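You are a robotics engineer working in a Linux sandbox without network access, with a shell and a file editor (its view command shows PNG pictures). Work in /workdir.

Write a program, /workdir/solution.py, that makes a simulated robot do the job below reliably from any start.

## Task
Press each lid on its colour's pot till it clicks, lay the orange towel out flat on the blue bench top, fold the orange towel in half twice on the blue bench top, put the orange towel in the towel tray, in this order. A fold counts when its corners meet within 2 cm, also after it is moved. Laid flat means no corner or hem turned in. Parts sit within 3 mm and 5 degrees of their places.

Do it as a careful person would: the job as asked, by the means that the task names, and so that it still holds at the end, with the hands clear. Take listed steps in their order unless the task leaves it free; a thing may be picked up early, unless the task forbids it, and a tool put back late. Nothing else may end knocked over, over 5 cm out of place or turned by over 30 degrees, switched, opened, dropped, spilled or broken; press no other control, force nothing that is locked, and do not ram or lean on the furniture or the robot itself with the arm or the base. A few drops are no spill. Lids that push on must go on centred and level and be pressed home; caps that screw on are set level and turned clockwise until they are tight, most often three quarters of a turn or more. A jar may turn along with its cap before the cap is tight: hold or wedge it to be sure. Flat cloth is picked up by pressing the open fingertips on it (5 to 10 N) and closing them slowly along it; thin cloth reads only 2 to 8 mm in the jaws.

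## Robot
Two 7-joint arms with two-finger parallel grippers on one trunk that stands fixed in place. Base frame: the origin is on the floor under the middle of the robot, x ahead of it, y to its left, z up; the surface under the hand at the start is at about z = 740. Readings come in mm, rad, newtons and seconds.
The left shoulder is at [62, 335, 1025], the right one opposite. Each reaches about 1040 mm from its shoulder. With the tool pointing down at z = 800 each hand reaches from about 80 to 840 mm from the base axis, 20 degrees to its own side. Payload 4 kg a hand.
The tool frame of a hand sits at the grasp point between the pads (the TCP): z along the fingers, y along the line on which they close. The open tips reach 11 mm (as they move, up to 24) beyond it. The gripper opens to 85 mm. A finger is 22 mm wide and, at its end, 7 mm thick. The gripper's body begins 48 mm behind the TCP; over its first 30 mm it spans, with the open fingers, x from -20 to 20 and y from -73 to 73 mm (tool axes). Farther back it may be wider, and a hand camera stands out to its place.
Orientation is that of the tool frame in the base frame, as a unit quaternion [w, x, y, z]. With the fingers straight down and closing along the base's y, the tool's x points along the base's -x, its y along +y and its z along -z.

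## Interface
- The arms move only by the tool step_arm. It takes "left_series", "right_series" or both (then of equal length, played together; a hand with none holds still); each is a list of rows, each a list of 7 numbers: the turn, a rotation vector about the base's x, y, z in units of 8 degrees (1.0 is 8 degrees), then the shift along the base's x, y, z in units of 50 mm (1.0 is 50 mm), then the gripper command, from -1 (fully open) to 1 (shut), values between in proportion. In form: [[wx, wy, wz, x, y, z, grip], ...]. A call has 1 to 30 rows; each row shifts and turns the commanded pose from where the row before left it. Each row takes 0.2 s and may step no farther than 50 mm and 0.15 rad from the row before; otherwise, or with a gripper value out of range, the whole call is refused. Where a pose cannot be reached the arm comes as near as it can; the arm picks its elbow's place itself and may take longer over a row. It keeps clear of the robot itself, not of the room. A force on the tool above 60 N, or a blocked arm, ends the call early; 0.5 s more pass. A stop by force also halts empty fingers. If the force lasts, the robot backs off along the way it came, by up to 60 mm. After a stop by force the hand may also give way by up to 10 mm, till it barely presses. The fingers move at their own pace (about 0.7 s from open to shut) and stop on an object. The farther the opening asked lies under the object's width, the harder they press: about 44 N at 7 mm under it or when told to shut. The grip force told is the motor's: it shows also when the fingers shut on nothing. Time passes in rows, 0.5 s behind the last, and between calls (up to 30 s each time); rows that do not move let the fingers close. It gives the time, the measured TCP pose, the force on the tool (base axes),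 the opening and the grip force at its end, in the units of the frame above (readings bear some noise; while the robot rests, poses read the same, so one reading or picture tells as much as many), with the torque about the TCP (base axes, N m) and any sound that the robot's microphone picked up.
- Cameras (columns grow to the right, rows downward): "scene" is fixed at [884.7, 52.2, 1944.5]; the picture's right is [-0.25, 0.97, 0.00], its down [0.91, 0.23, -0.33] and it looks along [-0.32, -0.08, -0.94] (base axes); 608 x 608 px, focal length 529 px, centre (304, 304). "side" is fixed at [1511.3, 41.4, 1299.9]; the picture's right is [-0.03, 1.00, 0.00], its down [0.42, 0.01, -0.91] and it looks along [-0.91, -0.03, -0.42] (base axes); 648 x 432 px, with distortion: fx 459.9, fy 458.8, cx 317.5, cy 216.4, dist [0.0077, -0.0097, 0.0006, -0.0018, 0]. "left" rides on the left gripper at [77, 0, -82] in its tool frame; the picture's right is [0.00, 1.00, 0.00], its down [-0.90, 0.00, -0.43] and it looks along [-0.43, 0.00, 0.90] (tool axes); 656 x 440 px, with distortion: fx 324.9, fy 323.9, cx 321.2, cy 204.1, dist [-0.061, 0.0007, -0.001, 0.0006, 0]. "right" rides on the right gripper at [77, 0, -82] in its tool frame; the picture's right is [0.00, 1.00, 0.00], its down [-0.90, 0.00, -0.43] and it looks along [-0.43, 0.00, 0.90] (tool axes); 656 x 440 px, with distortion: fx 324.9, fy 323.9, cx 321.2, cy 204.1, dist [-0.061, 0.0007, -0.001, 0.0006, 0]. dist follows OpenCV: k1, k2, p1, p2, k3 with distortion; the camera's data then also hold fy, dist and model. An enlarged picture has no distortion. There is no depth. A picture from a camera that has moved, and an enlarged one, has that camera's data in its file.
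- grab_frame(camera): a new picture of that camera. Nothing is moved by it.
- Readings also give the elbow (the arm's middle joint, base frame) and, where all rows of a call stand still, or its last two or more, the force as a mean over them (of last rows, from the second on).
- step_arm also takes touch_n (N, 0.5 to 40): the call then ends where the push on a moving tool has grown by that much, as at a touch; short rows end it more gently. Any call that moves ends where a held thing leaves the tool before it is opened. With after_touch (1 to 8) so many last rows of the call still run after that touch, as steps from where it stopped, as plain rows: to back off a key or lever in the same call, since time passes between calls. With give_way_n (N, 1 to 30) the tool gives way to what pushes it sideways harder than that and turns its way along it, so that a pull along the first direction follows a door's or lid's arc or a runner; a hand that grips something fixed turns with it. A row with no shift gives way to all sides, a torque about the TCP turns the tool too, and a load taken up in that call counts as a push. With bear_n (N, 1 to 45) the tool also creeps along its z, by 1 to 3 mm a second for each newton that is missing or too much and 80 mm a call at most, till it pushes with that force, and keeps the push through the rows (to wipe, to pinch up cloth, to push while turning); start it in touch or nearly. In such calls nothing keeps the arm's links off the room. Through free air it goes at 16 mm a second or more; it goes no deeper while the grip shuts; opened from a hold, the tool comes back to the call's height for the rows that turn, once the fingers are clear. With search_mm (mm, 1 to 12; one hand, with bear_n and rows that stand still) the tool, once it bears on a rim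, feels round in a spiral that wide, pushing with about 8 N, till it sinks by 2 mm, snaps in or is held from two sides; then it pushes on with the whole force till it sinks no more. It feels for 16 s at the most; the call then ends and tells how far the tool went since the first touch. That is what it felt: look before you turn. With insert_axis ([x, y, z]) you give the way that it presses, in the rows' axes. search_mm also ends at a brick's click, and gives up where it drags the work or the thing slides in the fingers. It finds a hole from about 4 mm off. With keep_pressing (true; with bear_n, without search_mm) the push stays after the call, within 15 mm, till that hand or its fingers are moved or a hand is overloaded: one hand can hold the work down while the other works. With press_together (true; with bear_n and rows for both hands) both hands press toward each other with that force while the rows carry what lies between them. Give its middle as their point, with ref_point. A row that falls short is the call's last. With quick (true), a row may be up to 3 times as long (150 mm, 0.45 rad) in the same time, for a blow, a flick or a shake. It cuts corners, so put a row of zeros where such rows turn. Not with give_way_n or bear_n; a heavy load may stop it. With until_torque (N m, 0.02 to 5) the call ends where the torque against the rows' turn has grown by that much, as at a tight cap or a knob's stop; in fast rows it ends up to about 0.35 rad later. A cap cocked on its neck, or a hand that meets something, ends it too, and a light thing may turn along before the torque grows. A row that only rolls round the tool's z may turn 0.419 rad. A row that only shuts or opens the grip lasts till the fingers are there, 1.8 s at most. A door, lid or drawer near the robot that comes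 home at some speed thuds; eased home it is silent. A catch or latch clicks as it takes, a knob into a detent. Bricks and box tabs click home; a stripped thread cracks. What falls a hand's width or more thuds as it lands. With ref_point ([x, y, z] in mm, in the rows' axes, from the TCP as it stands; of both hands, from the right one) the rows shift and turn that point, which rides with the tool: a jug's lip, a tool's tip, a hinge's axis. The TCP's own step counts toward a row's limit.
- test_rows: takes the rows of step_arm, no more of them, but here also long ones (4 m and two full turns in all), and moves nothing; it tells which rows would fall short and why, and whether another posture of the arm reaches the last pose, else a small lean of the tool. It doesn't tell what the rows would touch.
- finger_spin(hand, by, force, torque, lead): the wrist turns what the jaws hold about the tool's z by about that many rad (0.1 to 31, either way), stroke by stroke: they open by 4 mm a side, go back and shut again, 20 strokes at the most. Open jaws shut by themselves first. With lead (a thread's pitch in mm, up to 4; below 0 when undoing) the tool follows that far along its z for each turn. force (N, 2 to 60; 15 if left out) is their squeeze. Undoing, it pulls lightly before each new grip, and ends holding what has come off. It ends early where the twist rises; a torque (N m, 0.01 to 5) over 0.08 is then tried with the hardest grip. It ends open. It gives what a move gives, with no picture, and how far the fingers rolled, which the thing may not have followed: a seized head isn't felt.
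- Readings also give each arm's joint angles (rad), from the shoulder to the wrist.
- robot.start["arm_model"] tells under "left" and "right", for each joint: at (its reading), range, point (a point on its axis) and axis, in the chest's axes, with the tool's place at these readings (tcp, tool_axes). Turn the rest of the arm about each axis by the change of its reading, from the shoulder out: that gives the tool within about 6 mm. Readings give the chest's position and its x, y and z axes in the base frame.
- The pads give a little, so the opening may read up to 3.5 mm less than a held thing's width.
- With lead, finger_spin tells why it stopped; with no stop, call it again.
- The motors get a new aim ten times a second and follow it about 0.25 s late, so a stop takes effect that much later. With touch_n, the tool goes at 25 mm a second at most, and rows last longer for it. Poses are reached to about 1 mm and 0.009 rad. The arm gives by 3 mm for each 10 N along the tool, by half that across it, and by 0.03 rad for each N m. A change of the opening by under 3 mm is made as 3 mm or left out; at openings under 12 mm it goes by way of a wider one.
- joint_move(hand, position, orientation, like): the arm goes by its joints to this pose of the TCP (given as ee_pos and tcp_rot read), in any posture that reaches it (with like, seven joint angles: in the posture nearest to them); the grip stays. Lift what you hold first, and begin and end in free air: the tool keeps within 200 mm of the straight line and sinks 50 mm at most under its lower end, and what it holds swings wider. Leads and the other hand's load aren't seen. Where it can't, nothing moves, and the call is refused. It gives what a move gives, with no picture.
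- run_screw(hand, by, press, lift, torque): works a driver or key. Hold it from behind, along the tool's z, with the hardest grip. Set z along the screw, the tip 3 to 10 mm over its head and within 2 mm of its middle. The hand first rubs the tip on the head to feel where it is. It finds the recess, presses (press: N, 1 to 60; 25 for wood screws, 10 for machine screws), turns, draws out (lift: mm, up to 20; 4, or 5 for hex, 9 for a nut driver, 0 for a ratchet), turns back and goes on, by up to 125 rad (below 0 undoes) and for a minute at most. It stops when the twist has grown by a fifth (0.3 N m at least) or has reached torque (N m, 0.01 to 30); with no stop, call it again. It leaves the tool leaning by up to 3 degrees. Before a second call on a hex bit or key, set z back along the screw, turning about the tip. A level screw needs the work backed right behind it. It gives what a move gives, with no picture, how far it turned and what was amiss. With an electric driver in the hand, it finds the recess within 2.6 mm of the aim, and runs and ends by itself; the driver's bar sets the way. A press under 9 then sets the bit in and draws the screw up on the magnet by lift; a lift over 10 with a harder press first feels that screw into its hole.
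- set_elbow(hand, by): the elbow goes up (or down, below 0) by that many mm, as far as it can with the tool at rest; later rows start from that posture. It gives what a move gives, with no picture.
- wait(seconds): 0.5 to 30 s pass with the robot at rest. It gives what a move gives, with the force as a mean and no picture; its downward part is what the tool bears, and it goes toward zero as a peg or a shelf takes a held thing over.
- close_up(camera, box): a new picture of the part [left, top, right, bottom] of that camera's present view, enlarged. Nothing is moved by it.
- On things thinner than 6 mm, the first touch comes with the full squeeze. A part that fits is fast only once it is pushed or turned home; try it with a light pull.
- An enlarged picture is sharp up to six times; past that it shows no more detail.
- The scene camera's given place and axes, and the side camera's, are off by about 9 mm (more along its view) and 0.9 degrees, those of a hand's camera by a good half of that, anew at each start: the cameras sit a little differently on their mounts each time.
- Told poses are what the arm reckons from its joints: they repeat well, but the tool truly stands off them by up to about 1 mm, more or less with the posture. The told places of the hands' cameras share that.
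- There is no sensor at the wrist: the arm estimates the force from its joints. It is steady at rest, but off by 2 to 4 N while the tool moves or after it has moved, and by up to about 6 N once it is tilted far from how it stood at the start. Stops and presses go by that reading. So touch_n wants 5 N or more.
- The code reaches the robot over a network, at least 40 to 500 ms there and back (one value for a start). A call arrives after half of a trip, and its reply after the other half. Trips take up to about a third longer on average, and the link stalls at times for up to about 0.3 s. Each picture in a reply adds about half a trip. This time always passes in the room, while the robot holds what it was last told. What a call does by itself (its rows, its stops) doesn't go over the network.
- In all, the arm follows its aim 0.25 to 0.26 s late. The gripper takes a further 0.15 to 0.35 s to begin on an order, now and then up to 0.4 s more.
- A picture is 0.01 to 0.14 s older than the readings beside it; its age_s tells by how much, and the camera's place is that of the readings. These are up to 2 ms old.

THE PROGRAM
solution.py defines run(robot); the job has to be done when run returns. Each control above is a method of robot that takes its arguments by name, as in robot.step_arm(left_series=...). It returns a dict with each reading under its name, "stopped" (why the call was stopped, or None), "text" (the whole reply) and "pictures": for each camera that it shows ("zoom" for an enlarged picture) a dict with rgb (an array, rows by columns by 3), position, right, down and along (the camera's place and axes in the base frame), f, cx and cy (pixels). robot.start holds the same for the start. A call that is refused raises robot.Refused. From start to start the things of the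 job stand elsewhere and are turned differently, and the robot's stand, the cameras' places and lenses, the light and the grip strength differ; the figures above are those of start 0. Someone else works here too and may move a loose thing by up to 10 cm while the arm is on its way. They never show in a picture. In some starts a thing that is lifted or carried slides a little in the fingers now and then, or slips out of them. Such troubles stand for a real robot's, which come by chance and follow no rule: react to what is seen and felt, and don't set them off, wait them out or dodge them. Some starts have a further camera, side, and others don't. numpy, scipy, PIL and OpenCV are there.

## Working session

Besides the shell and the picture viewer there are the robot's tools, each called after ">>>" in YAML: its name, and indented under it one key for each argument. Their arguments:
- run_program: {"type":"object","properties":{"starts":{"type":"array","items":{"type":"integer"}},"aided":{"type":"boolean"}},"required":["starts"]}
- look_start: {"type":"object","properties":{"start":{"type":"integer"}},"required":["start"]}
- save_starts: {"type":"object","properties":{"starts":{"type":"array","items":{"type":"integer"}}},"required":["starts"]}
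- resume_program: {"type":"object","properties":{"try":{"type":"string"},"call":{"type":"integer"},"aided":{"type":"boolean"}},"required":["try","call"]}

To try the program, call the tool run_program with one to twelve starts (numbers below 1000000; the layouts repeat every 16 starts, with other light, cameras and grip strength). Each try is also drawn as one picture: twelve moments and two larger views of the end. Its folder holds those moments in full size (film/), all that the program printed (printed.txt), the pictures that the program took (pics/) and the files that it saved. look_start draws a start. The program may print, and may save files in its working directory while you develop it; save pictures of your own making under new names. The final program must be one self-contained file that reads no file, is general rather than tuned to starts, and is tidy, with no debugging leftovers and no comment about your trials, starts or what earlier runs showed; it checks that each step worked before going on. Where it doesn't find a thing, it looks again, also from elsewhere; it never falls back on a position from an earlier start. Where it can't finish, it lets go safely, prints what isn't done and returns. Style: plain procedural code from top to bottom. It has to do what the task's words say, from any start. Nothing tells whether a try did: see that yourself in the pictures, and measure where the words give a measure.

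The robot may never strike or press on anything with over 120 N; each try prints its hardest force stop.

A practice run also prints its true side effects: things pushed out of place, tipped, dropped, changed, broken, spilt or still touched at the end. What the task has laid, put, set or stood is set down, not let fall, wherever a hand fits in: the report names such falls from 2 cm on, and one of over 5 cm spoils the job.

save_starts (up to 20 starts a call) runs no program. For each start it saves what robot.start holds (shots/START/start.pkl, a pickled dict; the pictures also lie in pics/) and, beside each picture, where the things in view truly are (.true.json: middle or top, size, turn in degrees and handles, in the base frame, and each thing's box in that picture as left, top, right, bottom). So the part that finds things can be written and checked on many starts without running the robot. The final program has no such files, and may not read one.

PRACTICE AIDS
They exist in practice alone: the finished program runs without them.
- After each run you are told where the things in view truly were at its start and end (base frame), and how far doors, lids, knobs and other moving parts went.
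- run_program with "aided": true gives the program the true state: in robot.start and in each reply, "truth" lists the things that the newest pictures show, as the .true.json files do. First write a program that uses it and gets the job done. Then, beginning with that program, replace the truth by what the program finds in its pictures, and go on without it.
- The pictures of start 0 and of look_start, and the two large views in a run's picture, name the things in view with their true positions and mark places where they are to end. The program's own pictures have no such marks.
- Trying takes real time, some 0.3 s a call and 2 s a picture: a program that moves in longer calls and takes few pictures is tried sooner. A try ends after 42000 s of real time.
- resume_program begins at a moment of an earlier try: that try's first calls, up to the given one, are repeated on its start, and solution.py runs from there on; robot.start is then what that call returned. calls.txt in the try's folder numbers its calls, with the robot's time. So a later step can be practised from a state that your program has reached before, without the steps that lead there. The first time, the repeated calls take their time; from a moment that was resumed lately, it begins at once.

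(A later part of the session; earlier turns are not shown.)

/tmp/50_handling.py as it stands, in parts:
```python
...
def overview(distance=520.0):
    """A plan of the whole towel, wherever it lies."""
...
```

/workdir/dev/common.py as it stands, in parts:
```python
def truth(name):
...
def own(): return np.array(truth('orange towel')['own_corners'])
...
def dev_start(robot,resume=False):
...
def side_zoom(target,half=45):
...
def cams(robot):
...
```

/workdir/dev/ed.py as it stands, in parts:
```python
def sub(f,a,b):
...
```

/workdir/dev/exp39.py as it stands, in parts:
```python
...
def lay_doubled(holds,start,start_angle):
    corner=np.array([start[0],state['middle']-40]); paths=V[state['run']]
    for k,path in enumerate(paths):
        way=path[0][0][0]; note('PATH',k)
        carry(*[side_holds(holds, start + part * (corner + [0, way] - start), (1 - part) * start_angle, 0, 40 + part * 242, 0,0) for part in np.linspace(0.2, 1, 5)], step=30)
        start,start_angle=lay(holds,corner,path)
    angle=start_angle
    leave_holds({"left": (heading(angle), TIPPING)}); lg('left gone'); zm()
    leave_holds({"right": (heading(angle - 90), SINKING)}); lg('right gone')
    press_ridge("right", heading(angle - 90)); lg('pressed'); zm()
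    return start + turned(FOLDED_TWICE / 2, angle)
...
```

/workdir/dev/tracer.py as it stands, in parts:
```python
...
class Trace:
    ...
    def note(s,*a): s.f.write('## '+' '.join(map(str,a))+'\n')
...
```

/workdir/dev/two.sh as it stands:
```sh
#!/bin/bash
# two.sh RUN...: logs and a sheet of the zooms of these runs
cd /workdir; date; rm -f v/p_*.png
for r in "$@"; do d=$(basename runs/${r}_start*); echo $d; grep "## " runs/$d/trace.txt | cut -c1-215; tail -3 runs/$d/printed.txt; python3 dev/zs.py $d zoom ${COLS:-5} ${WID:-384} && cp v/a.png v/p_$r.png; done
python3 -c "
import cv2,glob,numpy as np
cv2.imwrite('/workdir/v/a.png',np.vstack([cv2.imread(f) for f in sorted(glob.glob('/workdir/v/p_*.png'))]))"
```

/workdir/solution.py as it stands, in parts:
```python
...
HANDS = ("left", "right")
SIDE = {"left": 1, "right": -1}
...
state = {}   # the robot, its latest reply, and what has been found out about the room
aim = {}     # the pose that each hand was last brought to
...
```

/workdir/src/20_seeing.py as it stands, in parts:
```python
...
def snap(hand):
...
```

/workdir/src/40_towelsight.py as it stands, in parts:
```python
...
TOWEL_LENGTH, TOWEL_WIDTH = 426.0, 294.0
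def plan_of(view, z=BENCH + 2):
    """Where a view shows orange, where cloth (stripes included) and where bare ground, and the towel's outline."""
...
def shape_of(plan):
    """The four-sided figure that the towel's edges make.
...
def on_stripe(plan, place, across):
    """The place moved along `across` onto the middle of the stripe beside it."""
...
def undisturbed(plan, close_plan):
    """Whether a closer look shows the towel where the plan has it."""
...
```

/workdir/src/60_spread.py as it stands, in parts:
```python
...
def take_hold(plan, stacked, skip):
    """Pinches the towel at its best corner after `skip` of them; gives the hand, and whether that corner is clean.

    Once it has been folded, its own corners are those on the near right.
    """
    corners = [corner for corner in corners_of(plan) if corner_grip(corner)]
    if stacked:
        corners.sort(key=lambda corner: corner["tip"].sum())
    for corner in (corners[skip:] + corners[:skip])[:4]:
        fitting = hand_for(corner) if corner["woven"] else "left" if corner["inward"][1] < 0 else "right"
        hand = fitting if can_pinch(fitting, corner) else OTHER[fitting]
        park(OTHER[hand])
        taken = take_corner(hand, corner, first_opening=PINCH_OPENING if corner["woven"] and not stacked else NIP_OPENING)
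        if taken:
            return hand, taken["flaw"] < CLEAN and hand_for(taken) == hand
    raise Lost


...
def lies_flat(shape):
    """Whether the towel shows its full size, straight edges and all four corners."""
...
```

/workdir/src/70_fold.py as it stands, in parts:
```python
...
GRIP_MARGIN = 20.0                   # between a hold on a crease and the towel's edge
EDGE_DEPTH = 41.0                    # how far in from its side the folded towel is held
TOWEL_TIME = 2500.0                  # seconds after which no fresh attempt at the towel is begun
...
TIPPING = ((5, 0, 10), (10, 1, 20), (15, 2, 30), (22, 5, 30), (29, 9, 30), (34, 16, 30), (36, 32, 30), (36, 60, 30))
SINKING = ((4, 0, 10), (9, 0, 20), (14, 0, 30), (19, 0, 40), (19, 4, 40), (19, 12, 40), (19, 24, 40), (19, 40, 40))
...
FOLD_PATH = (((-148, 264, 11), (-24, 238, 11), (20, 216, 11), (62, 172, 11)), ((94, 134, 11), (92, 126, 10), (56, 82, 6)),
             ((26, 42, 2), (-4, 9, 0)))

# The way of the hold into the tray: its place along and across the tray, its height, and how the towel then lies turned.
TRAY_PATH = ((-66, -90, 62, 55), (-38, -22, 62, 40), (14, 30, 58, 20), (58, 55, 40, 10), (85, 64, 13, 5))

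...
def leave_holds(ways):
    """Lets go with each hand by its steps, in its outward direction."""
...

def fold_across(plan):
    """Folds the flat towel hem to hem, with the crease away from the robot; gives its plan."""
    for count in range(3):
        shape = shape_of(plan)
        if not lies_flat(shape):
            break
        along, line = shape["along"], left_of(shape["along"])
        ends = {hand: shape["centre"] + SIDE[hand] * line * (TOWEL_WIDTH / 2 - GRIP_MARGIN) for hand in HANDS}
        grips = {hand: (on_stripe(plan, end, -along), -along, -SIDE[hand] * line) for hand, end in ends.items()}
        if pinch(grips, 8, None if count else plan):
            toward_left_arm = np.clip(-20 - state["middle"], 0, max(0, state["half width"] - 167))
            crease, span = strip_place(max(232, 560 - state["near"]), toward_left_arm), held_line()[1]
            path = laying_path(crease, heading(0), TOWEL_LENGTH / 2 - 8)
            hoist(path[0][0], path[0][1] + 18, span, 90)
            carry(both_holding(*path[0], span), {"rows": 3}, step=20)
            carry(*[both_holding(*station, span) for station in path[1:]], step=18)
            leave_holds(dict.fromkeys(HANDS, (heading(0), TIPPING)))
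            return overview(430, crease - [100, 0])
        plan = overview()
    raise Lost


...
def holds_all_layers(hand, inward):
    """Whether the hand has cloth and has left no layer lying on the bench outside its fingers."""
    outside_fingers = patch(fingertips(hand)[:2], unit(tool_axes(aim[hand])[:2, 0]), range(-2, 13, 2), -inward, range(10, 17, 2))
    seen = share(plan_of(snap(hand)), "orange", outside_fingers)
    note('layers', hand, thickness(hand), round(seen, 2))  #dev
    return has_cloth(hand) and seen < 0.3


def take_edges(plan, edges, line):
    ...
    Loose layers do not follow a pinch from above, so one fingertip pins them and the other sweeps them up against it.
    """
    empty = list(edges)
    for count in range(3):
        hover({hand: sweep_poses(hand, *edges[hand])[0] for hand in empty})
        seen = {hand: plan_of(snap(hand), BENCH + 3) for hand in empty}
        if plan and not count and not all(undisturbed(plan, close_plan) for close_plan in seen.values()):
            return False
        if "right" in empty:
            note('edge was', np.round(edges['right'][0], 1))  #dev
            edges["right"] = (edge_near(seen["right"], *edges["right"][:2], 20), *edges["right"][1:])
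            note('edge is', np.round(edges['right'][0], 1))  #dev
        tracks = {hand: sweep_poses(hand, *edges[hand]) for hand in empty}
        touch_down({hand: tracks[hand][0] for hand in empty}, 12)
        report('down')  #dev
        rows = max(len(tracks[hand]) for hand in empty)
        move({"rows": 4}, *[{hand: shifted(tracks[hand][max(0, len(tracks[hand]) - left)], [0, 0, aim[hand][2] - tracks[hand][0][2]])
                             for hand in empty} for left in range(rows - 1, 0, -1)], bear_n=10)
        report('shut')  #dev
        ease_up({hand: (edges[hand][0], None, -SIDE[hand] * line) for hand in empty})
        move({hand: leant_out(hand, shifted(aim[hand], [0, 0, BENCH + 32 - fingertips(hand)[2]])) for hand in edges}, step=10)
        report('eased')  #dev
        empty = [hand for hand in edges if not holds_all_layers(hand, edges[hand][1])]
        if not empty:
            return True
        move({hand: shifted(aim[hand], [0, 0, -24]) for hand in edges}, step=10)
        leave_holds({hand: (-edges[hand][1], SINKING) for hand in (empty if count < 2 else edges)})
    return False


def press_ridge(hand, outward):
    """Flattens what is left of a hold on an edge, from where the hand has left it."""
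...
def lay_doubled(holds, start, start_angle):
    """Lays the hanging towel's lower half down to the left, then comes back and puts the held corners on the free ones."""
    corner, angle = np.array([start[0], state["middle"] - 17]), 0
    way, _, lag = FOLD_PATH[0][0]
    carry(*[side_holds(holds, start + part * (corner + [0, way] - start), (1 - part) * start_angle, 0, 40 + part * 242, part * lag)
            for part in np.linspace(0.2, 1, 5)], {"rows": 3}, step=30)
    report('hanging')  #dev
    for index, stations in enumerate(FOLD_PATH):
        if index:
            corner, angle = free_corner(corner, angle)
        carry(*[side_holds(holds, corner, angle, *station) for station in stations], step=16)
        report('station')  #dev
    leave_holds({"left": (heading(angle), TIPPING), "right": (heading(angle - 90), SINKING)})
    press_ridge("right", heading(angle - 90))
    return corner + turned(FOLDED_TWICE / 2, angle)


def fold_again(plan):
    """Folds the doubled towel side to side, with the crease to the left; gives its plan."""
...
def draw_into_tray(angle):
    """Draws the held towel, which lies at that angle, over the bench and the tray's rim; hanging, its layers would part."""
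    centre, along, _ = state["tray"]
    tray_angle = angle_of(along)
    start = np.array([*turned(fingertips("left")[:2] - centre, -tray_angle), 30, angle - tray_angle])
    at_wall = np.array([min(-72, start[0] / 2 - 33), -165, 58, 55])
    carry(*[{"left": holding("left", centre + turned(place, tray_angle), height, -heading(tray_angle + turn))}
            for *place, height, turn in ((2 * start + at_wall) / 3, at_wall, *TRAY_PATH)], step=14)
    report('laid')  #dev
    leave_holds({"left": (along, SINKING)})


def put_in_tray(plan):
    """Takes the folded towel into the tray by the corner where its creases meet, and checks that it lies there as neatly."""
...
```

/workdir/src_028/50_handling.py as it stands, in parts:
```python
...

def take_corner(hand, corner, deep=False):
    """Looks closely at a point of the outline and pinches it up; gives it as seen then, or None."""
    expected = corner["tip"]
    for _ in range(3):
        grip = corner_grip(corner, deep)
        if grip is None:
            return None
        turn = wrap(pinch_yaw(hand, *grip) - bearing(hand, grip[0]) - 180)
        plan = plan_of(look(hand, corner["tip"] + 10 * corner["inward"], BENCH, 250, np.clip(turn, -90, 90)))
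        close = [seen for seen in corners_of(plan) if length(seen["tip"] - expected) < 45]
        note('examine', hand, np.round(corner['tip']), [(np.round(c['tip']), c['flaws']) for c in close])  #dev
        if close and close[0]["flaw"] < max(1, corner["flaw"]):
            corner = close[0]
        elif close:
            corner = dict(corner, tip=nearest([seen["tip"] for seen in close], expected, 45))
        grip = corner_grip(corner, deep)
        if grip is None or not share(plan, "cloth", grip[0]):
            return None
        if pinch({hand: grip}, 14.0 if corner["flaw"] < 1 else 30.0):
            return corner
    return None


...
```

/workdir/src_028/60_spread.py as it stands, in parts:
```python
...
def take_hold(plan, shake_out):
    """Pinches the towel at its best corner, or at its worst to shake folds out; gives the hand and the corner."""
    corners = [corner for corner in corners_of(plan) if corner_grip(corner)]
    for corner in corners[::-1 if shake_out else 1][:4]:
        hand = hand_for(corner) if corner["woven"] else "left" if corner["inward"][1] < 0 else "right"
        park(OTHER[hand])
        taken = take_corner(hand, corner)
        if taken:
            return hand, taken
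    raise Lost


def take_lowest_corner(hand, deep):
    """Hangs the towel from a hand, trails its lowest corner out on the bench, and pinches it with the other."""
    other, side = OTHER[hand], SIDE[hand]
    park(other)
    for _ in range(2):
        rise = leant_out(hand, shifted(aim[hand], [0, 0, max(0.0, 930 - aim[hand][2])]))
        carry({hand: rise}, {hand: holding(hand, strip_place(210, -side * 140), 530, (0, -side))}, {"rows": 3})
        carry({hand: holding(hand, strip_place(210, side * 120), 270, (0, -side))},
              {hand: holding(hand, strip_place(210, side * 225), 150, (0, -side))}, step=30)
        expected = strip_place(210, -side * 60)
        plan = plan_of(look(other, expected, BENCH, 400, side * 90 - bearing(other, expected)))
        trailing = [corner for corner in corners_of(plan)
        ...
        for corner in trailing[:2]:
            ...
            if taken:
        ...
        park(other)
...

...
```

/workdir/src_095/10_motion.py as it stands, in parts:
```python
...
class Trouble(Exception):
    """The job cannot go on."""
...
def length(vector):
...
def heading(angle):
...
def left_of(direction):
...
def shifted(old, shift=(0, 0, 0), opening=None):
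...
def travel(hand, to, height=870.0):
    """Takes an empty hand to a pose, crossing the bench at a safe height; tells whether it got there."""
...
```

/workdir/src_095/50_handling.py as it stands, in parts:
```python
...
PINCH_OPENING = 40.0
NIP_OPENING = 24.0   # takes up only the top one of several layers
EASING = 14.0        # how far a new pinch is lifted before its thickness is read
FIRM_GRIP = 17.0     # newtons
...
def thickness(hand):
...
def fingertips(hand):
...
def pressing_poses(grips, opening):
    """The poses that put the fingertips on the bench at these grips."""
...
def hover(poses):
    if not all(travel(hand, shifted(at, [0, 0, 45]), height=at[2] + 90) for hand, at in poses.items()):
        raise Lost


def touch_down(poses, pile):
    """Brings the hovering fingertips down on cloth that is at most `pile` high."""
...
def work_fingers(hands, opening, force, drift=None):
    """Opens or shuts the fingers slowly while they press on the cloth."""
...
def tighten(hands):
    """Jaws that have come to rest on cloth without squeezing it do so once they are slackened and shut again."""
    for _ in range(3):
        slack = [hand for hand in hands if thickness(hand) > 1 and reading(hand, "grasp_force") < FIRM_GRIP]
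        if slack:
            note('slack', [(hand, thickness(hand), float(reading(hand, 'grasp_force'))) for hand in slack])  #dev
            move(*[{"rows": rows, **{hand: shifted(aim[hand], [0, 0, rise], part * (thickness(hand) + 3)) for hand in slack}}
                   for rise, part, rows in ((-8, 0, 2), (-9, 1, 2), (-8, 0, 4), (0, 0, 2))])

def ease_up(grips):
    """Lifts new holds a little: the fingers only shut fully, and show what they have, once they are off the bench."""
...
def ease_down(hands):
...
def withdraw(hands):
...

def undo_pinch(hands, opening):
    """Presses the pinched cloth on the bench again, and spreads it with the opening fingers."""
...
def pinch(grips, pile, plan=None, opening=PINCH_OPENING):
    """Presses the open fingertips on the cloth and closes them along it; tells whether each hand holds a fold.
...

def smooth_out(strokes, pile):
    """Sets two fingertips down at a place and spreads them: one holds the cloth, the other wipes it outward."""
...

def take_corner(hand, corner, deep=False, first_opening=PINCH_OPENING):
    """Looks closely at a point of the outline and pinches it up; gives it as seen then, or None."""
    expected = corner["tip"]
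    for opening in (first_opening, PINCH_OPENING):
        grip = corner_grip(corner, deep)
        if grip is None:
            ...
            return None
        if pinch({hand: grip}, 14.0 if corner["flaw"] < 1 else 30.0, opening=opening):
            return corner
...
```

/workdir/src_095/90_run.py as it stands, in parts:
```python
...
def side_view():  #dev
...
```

```bash
cd /workdir && cp -r src src_097 && cat dev/ed.py && python3 - <<'E'
import sys; sys.path.insert(0,'dev')
from ed import sub
H='src/50_handling.py'; F='src/70_fold.py'; S='src/60_spread.py'
sub(H,'''NIP_OPENING = 24.0   # takes up only the top one of several layers
''','')
sub(H,'''    if not all(travel(hand, shifted(at, [0, 0, 45]), height=at[2] + 90) for hand, at in poses.items()):
        raise Lost
''','''    for hand in sorted(poses):
        at = poses[hand]
        if not travel(hand, shifted(at, [0, 0, 45]), height=at[2] + 90 * (length(aim[hand][:2] - at[:2]) > 30)):
            raise Lost
''')
a=open(H).read()
i=a.index('def undo_pinch'); j=a.index('def smooth_out')
a=a[:i]+'''def pinch(grips, pile):
    """Presses the open fingertips on the cloth and closes them along it; tells whether each hand holds a fold."""
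    poses = pressing_poses(grips, PINCH_OPENING)
    hover(poses)
    touch_down(poses, pile)
    empty = list(grips)
    for last in (False, True):
        work_fingers(empty, 0, 9)
        ease_up({hand: grips[hand] for hand in empty})
        empty = [hand for hand in grips if thickness(hand) <= 1]
        if not empty:
            return True
        ease_down(grips if last else empty)
        work_fingers(grips if last else empty, PINCH_OPENING, 6)
    withdraw(grips)
    return False


'''+a[j:]
open(H,'w').write(a)
sub(H,'def take_corner(hand, corner, deep=False, first_opening=PINCH_OPENING):','def take_corner(hand, corner, deep=False):')
sub(H,'    for opening in (first_opening, PINCH_OPENING):\n','    for _ in range(2):\n')
sub(H,', opening=opening):',"):")
sub(S,'''take_corner(hand, corner, first_opening=PINCH_OPENING if corner["woven"] and not stacked else NIP_OPENING)''','take_corner(hand, corner)')
sub(F,'''def fold_across(plan):''','''def take_middle(plan, shape):
    """Pinches the flat towel at both ends of its middle line; tells whether it has them.

    The stripe near that line serves as a mark, which each hand finds again from close by.
    """
    along, line = shape["along"], left_of(shape["along"])
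    ends = {hand: shape["centre"] + SIDE[hand] * line * (TOWEL_WIDTH / 2 - GRIP_MARGIN) for hand in HANDS}
    to_stripe = np.mean([on_stripe(plan, end, along) - end for end in ends.values()], axis=0)

    def grips():
        return {hand: (end, -along, -SIDE[hand] * line) for hand, end in ends.items()}

    hover(pressing_poses(grips(), PINCH_OPENING))
    seen = {hand: plan_of(snap(hand)) for hand in HANDS}
    if not all(undisturbed(plan, close_plan) for close_plan in seen.values()):
        return False
    note('middle', np.round(to_stripe, 1), [np.round(on_stripe(seen[hand], end + to_stripe, along) - to_stripe - end, 1) for hand, end in ends.items()])  #dev
    ends = {hand: on_stripe(seen[hand], end + to_stripe, along) - to_stripe for hand, end in ends.items()}
    return pinch(grips(), 8)


def fold_across(plan):''')
sub(F,'''    for count in range(3):
        shape = shape_of(plan)
        if not lies_flat(shape):
            break
        along, line = shape["along"], left_of(shape["along"])
        ends = {hand: shape["centre"] + SIDE[hand] * line * (TOWEL_WIDTH / 2 - GRIP_MARGIN) for hand in HANDS}
        grips = {hand: (on_stripe(plan, end, -along), -along, -SIDE[hand] * line) for hand, end in ends.items()}
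        if pinch(grips, 8, None if count else plan):
''','''    for _ in range(3):
        shape = shape_of(plan)
        if not lies_flat(shape):
            break
        if take_middle(plan, shape):
''')
sub(F,'EDGE_DEPTH = 41.0 ','EDGE_DEPTH = 39.0 ')
sub(F,'-inward, range(10, 17, 2))','-inward, range(18, 27, 2))')
sub(F,'''        if "right" in empty:
            note''','''        if "right" in edges and not count:
            note''')
sub(F,'''        leave_holds({hand: (-edges[hand][1], SINKING) for hand in (empty if count < 2 else edges)})
''','''        for hand in empty if count < 2 else edges:
            leave_holds({hand: (-edges[hand][1], SINKING)})
            press_ridge(hand, -edges[hand][1])
''')
sub(F,'''    leave_holds({"left": (heading(angle), TIPPING), "right": (heading(angle - 90), SINKING)})
''','''    leave_holds({"left": (heading(angle), TIPPING)})
    leave_holds({"right": (heading(angle - 90), SINKING)})
''')
sub(F,'(-4, 9, 0)))','(-6, 9, 0)))')
sub(F,'TRAY_PATH = ((-66, -90, 62, 55), (-38, -22, 62, 40), (14, 30, 58, 20), (58, 55, 40, 10), (85, 64, 13, 5))',
 'TRAY_PATH = ((-76, -90, 62, 50), (-68, -30, 40, 42), (-45, 45, 24, 28), (10, 72, 16, 10), (78, 72, 13, -3))')
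sub(F,'-165, 58, 55])','-165, 58, 50])')
E
cat > dev/exp42.py <<'E'
import os
f3=lambda v:'('+' '.join(f'{x:3.0f}' for x in v)+')'
def lg(tag,h='right'):
    o=own()-[0,0,740]; T,B,t,b=state['ids']; p=fingertips(h)-[0,0,740]
    note('LG',tag,'tip',f3(p),'t',f3(o[t]),'T-t',f3(o[T]-o[t]),'B-t',f3(o[B]-o[t]),'b-t',f3(o[b]-o[t]),'most',round(max(length(p-q) for p in o for q in o)),'top',truth('orange towel')['top_z']-740)
def report(tag):
    if tag in ('station','released','after press','eased','laid'): lg(tag)
def name_corners():
    o=own(); R=np.argsort(o[:,1])[:2]; L=np.argsort(o[:,1])[2:]
    T,B=R[np.argsort(o[R,0])]; t=[i for i in L if {i,T} in ({0,1},{2,3})][0]; b=[i for i in L if i!=t][0]
    state['ids']=(T,B,t,b)
def zm():
    o=own().mean(0); side_zoom([o[0]+70,o[1]+50,760],46)
_carry=carry
def carry(*legs,step=40.):
    if step!=14: return _carry(*legs,step=step)
    for leg in legs: _carry(leg,step=step); lg('drag','left'); zm()
def run(robot):
    dev_start(robot,True); state['half width']=240; cams(robot); name_corners()
    plan=overview(430,own().mean(0)[:2]+[100,0])
    try:
        plan=fold_again(plan); lg('folded'); zm(); put_in_tray(plan); note('DONE')
    except Lost: note('LOST',__import__('traceback').format_exc().split('File')[-2:])
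    lg('end'); zm()
E
python3 build.py dev/common.py dev/exp42.py
```

```text
def sub(f,a,b):
    s=open('/workdir/src/'+f).read(); assert s.count(a)==1,(f,a,s.count(a)); open('/workdir/src/'+f,'w').write(s.replace(a,b))
1744 linesTraceback (most recent call last):
  File "<stdin>", line 4, in <module>
  File "/workdir/dev/ed.py", line 2, in sub
    s=open('/workdir/src/'+f).read(); assert s.count(a)==1,(f,a,s.count(a)); open('/workdir/src/'+f,'w').write(s.replace(a,b))
      ~~~~^^^^^^^^^^^^^^^^^^^
FileNotFoundError: [Errno 2] No such file or directory: '/workdir/src/src/50_handling.py'
```

>>> resume_program:
  try: "097_start140"
  call: 389
  aided: true

```text
start 140: the program ran to its end; ended at 941 s after 41 calls; force stops 0; side effects: none; picture: runs/106_start140/film.png
truly, at the start (base frame, mm): red pot lid middle [489.0, -456.0, 746.0], turned -20.0 degrees; yellow pot lid middle [777.0, -409.0, 746.0], turned 74.0 degrees; green pot lid middle [696.0, -499.0, 746.0], turned 34.0 degrees; purple pot lid middle [593.0, -612.0, 746.0], turned -123.0 degrees; orange towel middle [624.0, -56.0, 758.0], its own corners [[622.0, -83.0, 741.0], [691.0, -140.0, 758.0], [723.0, -34.0, 741.0], [560.0, 68.0, 741.0]], 24% lying open; blue bench top top [730.0, -50.0, 740.0], turned -90.0 degrees; tray top [666.0, 261.0, 744.0], turned -96.0 degrees; towel tray middle [666.0, 261.0, 757.0], turned -96.0 degrees
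truly, at the end (base frame, mm): red pot lid middle [456.0, -350.0, 783.0], turned -6.0 degrees; yellow pot lid middle [532.0, -350.0, 783.0], turned 78.0 degrees; green pot lid middle [608.0, -350.0, 783.0], turned 49.0 degrees; purple pot lid middle [684.0, -350.0, 783.0], turned -96.0 degrees; orange towel middle [501.0, -76.0, 745.0], its own corners [[405.0, -152.0, 752.0], [393.0, -133.0, 741.0], [404.0, -154.0, 741.0], [410.0, -137.0, 744.0]], 26% lying open; blue bench top top [730.0, -50.0, 740.0], turned -90.0 degrees; tray top [666.0, 261.0, 744.0], turned -96.0 degrees; towel tray middle [666.0, 261.0, 757.0], turned -96.0 degrees
```

```bash
cd /workdir && bash dev/two.sh 106
```

```text
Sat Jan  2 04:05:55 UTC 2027
106_start140
## shape [511. -43.] -90 [293.7 216.7] [1.8 2.1] [0.7 0.7 3.9 4.4] 1.3
## undisturbed 1.0
## undisturbed 1.0
## edge was [ 416.1 -190.9]
## edge is [ 416.1 -189.9]
## slack [('left', 2.3, 8.1)]
## pinched right [ 416. -190.] w 4.9 g 23.4 lean 6 twist -180
## pinched left [ 620. -162.] w 2.3 g 23.8 lean 14 twist 82
## LG eased tip (416 -149  33) t (402 100   4) T-t (  3 -251  35) B-t ( 11 -250  30) b-t (  3  -2  -2) most 253 top 51.0
## layers right 4.9 0.0
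## layers left 2.3 0.0
## LG station tip (423 -12 174) t (394 -121   1) T-t ( 18 110 178) B-t ( 25 109 175) b-t (  8 -22   0) most 222 top 193.0
## corner [ 401. -145.] 0.9 0.3
## LG station tip (416 -50  84) t (394 -121   1) T-t ( 11  71  87) B-t ( 18  72  84) b-t (  8 -22   0) most 127 top 103.0
## corner [ 400. -145.] 1.4 0.7
## LG station tip (412 -108  11) t (393 -126   1) T-t (  8  17  15) B-t ( 15  18  12) b-t (  9 -22   0) most 42 top 30.0
## LG released tip (412 -128  52) t (393 -133   1) T-t ( 12 -16  10) B-t ( 17  -4   4) b-t ( 10 -21   0) most 23 top 23.0
## LG after press tip (412 -142  52) t (393 -133   1) T-t ( 12 -19  11) B-t ( 17  -4   3) b-t ( 11 -21   0) most 25 top 22.0
## LG folded tip (393 -555 249) t (393 -133   1) T-t ( 12 -19  11) B-t ( 17  -4   3) b-t ( 11 -21   0) most 25 top 22.0
## tray [666. 252.] -6 [301. 227.]
## shape [502. -77.] 3 [218.5 145.7] [3.6 3.2] [2.  1.2 5.4 1.1] 1.5
## LOST [' "solution.py", line 1742, in run\n    plan=fold_again(plan); lg(\'folded\'); zm(); put_in_tray(plan); note(\'DONE\')\n                                               ~~~~~~~~~~~^^^^^^\n  ', ' "solution.py"
## LG end tip (393 -555 249) t (393 -133   1) T-t ( 12 -19  11) B-t ( 17  -4   3) b-t ( 11 -21   0) most 25 top 22.0
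2
```

```bash
cd /workdir && python3 - <<'E'
import sys; sys.path.insert(0,'dev')
from ed import sub
H='50_handling.py'; F='70_fold.py'; S='60_spread.py'
sub(H,'''NIP_OPENING = 24.0   # takes up only the top one of several layers
''','')
sub(H,'''    if not all(travel(hand, shifted(at, [0, 0, 45]), height=at[2] + 90) for hand, at in poses.items()):
        raise Lost
''','''    for hand, at in sorted(poses.items()):
        if not travel(hand, shifted(at, [0, 0, 45]), height=at[2] + 90 * (length(aim[hand][:2] - at[:2]) > 30)):
            raise Lost
''')
a=open('src/'+H).read()
i=a.index('def undo_pinch'); j=a.index('def smooth_out')
a=a[:i]+'''def pinch(grips, pile):
    """Presses the open fingertips on the cloth and closes them along it; tells whether each hand holds a fold."""
    poses = pressing_poses(grips, PINCH_OPENING)
    hover(poses)
    touch_down(poses, pile)
    empty = list(grips)
    for last in (False, True):
        work_fingers(empty, 0, 9)
        ease_up({hand: grips[hand] for hand in empty})
        empty = [hand for hand in grips if thickness(hand) <= 1]
        if not empty:
            return True
        ease_down(grips if last else empty)
        work_fingers(grips if last else empty, PINCH_OPENING, 6)
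    withdraw(grips)
    return False


'''+a[j:]
open('src/'+H,'w').write(a)
sub(H,'def take_corner(hand, corner, deep=False, first_opening=PINCH_OPENING):','def take_corner(hand, corner, deep=False):')
sub(H,'    for opening in (first_opening, PINCH_OPENING):\n','    for _ in range(2):\n')
sub(H,', opening=opening):',"):")
sub(S,'''take_corner(hand, corner, first_opening=PINCH_OPENING if corner["woven"] and not stacked else NIP_OPENING)''','take_corner(hand, corner)')
sub(F,'''def fold_across(plan):''','''def take_middle(plan, shape):
    """Pinches the flat towel at both ends of its middle line; tells whether it has them.

    The stripe near that line serves as a mark, which each hand finds again from close by.
    """
    along, line = shape["along"], left_of(shape["along"])
    ends = {hand: shape["centre"] + SIDE[hand] * line * (TOWEL_WIDTH / 2 - GRIP_MARGIN) for hand in HANDS}
    to_stripe = np.mean([on_stripe(plan, end, along) - end for end in ends.values()], axis=0)

    def grips():
        return {hand: (end, -along, -SIDE[hand] * line) for hand, end in ends.items()}

    hover(pressing_poses(grips(), PINCH_OPENING))
    seen = {hand: plan_of(snap(hand)) for hand in HANDS}
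    if not all(undisturbed(plan, close_plan) for close_plan in seen.values()):
        return False
    note('middle', np.round(to_stripe, 1), [np.round(on_stripe(seen[hand], end + to_stripe, along) - to_stripe - end, 1) for hand, end in ends.items()])  #dev
    ends = {hand: on_stripe(seen[hand], end + to_stripe, along) - to_stripe for hand, end in ends.items()}
    return pinch(grips(), 8)


def fold_across(plan):''')
sub(F,'''    for count in range(3):
        shape = shape_of(plan)
        if not lies_flat(shape):
            break
        along, line = shape["along"], left_of(shape["along"])
        ends = {hand: shape["centre"] + SIDE[hand] * line * (TOWEL_WIDTH / 2 - GRIP_MARGIN) for hand in HANDS}
        grips = {hand: (on_stripe(plan, end, -along), -along, -SIDE[hand] * line) for hand, end in ends.items()}
        if pinch(grips, 8, None if count else plan):
''','''    for _ in range(3):
        shape = shape_of(plan)
        if not lies_flat(shape):
            break
        if take_middle(plan, shape):
''')
sub(F,'EDGE_DEPTH = 41.0 ','EDGE_DEPTH = 39.0 ')
sub(F,'-inward, range(10, 17, 2))','-inward, range(18, 27, 2))')
sub(F,'''        if "right" in empty:
            note''','''        if "right" in edges and not count:
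            note''')
sub(F,'''        leave_holds({hand: (-edges[hand][1], SINKING) for hand in (empty if count < 2 else edges)})
''','''        for hand in empty if count < 2 else edges:
            leave_holds({hand: (-edges[hand][1], SINKING)})
            press_ridge(hand, -edges[hand][1])
''')
sub(F,'''    leave_holds({"left": (heading(angle), TIPPING), "right": (heading(angle - 90), SINKING)})
''','''    leave_holds({"left": (heading(angle), TIPPING)})
    leave_holds({"right": (heading(angle - 90), SINKING)})
''')
sub(F,'(-4, 9, 0)))','(-6, 9, 0)))')
sub(F,'TRAY_PATH = ((-66, -90, 62, 55), (-38, -22, 62, 40), (14, 30, 58, 20), (58, 55, 40, 10), (85, 64, 13, 5))',
 'TRAY_PATH = ((-76, -90, 62, 50), (-68, -30, 40, 42), (-45, 45, 24, 28), (10, 72, 16, 10), (78, 72, 13, -3))')
sub(F,'-165, 58, 55])','-165, 58, 50])')
E
sed -i 's/^def run(robot):/neatly_folded=lambda *a:True\ndef run(robot):/' dev/exp42.py
python3 build.py dev/common.py dev/exp42.py
```

```text
1759 lines
```

>>> resume_program:
  try: "097_start140"
  call: 389
  aided: true

```text
start 140: the program ran to its end; ended at 986 s after 69 calls; force stops 0; side effects: none; picture: runs/107_start140/film.png
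truly, at the start (base frame, mm): red pot lid middle [489.0, -456.0, 746.0], turned -20.0 degrees; yellow pot lid middle [777.0, -409.0, 746.0], turned 74.0 degrees; green pot lid middle [696.0, -499.0, 746.0], turned 34.0 degrees; purple pot lid middle [593.0, -612.0, 746.0], turned -123.0 degrees; orange towel middle [624.0, -56.0, 758.0], its own corners [[622.0, -83.0, 741.0], [691.0, -140.0, 758.0], [723.0, -34.0, 741.0], [560.0, 68.0, 741.0]], 24% lying open; blue bench top top [730.0, -50.0, 740.0], turned -90.0 degrees; tray top [666.0, 261.0, 744.0], turned -96.0 degrees; towel tray middle [666.0, 261.0, 757.0], turned -96.0 degrees
truly, at the end (base frame, mm): red pot lid middle [456.0, -350.0, 783.0], turned -6.0 degrees; yellow pot lid middle [532.0, -350.0, 783.0], turned 78.0 degrees; green pot lid middle [608.0, -350.0, 783.0], turned 49.0 degrees; purple pot lid middle [684.0, -350.0, 783.0], turned -96.0 degrees; orange towel middle [667.0, 268.0, 750.0], its own corners [[574.0, 191.0, 755.0], [563.0, 197.0, 745.0], [573.0, 184.0, 745.0], [575.0, 186.0, 747.0]], 25% lying open; blue bench top top [730.0, -50.0, 740.0], turned -90.0 degrees; tray top [666.0, 261.0, 744.0], turned -96.0 degrees; towel tray middle [666.0, 261.0, 757.0], turned -96.0 degrees
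```

```bash
cd /workdir && ls runs | tail -2; bash dev/two.sh 107
```

```text
106_start140
107_start140
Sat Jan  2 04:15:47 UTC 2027
107_start140
## shape [511. -43.] -90 [293.7 216.7] [1.9 2.1] [0.7 0.7 3.9 4.4] 1.3
## undisturbed 1.0
## undisturbed 1.0
## edge was [ 416.1 -191. ]
## edge is [ 416.1 -190. ]
## pinched right [ 416. -190.] w 4.9 g 23.9 lean 6 twist 180
## pinched left [ 620. -162.] w 2.3 g 23.7 lean 14 twist 82
## LG eased tip (415 -151  32) t (407 104   4) T-t ( -2 -257  32) B-t (  4 -256  26) b-t (  2  -2  -2) most 259 top 47.0
## layers right 4.9 0.0
## layers left 2.3 0.0
## LG station tip (423 -13 174) t (400 -119   1) T-t ( 11 107 176) B-t ( 17 105 171) b-t (  4 -20   0) most 217 top 191.0
## corner [ 402. -142.] -2.0 0.3
## LG station tip (422 -49  84) t (400 -119   1) T-t ( 11  70  86) B-t ( 17  69  81) b-t (  4 -19   0) most 124 top 101.0
## corner [ 402. -140.] -3.2 0.5
## LG station tip (417 -108  11) t (399 -116   1) T-t (  6   7  12) B-t ( 14   6   7) b-t (  2 -20   0) most 30 top 28.0
## LG released tip (417 -108  11) t (399 -116   1) T-t (  7   7  12) B-t ( 14   7   7) b-t (  3 -20   0) most 30 top 28.0
## LG released tip (415 -127  53) t (400 -125   1) T-t (  6 -11  11) B-t ( 10  -9   3) b-t (  3 -20   0) most 20 top 20.0
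## LG after press tip (414 -140  53) t (400 -125   1) T-t (  6 -17   8) B-t ( 11 -20   2) b-t (  3 -20   0) most 23 top 17.0
## LG folded tip (392 -554 249) t (400 -125   1) T-t (  6 -17   8) B-t ( 11 -20   2) b-t (  3 -20   0) most 23 top 17.0
## tray [666. 251.] -6 [301. 227.]
## shape [513. -79.] -4 [216.9 147.1] [1.8 3. ] [1.8 2.1 3.6 1.1] 1.5
## undisturbed 1.0
## pinched left [622. -40.] w 3.2 g 23.9 lean 6 twist 90
## LG eased tip (392 -554 249) t (406 -129   1) T-t (  8 -18   7) B-t ( 12 -20   2) b-t (  5 -21   0) most 23 top 74.0
## layers left 3.2 0.0
## LG drag tip (586   6  40) t (442 -136   1) T-t ( 13 -15   8) B-t ( 18 -15   2) b-t ( 12 -18   0) most 24 top 79.0
## LG drag tip (577  95  58) t (540 -96   1) T-t ( 18  -5   8) B-t ( 23  -3   2) b-t ( 19  -9   0) most 23 top 92.0
## LG drag tip (581 168  61) t (577 -25   1) T-t ( 19  -2   8) B-t ( 23   2   2) b-t ( 21  -5   0) most 23 top 96.0
## LG drag tip (596 228  40) t (568  31   1) T-t ( 18  -3   8) B-t ( 23   0   2) b-t ( 20  -6   0) most 23 top 68.0
## LG drag tip (626 302  24) t (579 116   1) T-t ( 17  -6  21) B-t ( 20   2  10) b-t ( 19   0   2) most 28 top 53.0
## LG drag tip (682 322  17) t (552 155  25) T-t (  9   1  16) B-t ( 13  -1  16) b-t ( 14  -2  13) most 21 top 55.0
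## LG drag tip (751 315  13) t (562 196   5) T-t ( 11  -6   9) B-t ( 12 -12   2) b-t ( 11 -13   0) most 17 top 39.0
## LG laid tip (392 -554 249) t (562 196   5) T-t ( 11  -6   9) B-t ( 12 -12   2) b-t ( 11 -13   0) most 17 top 39.0
## LG released tip (392 -554 249) t (563 197   5) T-t ( 11  -6  10) B-t ( 12 -11   2) b-t ( 10 -13   0) most 16 top 37.0
## shape [668. 267.] 6 [215.9 147.5] [12.8 24.3] [ 2.3  1.3 14.   2.3] 2.7
## DONE
## LG end tip (392 -554 249) t (563 197   5) T-t ( 11  -6  10) B-t ( 12 -11   2) b-t ( 10 -13   0) most 16 top 37.0
9
```

View /workdir/v/a.png

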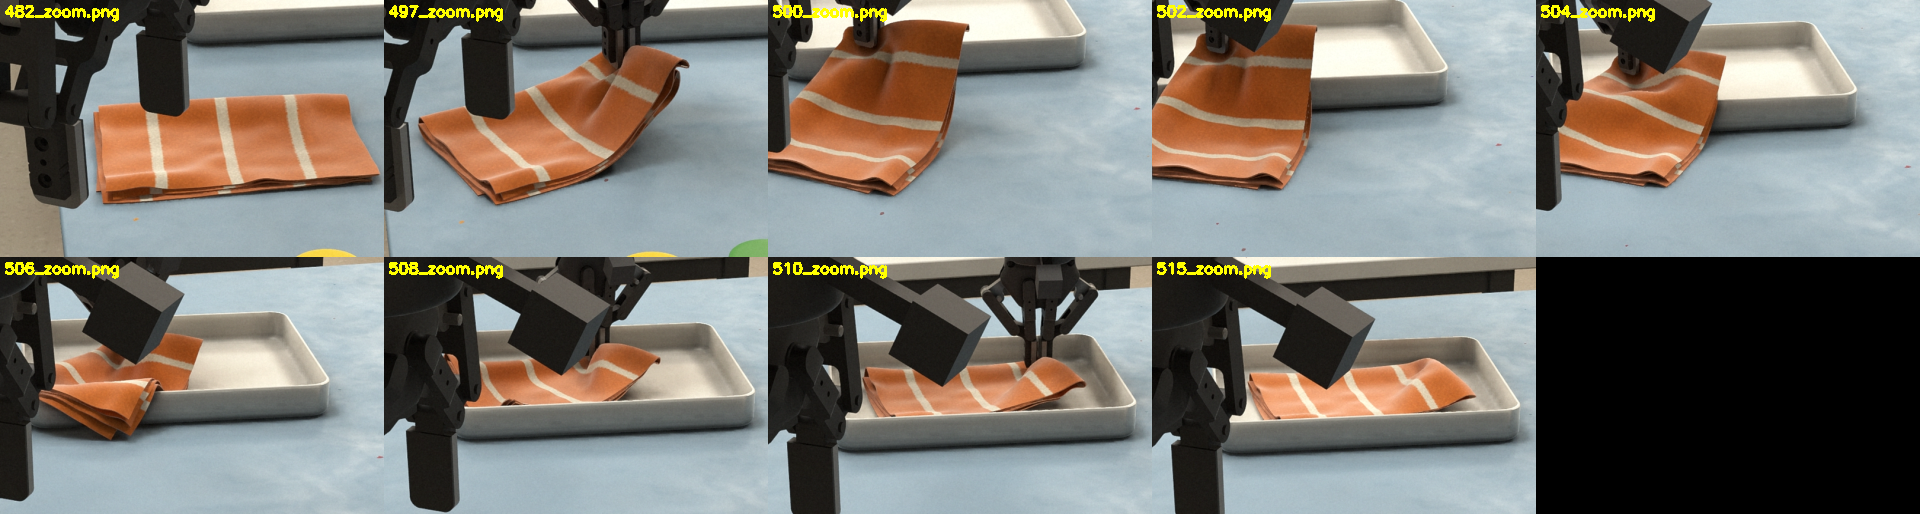

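```bash
cd /workdir && cat > dev/expB.py <<'E'
TOWEL_TIME = 480
def report(tag):
    for t in state['reply'].get('truth', []):
        if t['name'] == 'orange towel':
            o = np.array(t['own_corners']); d = lambda i, j: round(length(o[i] - o[j]))
            note('REPORT', tag, 'hems', d(0, 1), d(3, 2), 'sides', d(0, 3), d(1, 2), 'diag', d(0, 2), d(1, 3), 'top', t['top_z'], 'open', t['lies_open'], np.round(o - [0, 0, 740]).astype(int).tolist())
    if tag in ('eased','hanging','station'): side_view()
_move=move
def move(*a,**k):
    if state['reply']['time']>state.get('deadline',1e9)+40:
        state['deadline']=1e9; raise Trouble('hard stop')
    return _move(*a,**k)
E
python3 build.py dev/expB.py
```

```text
1696 lines
```

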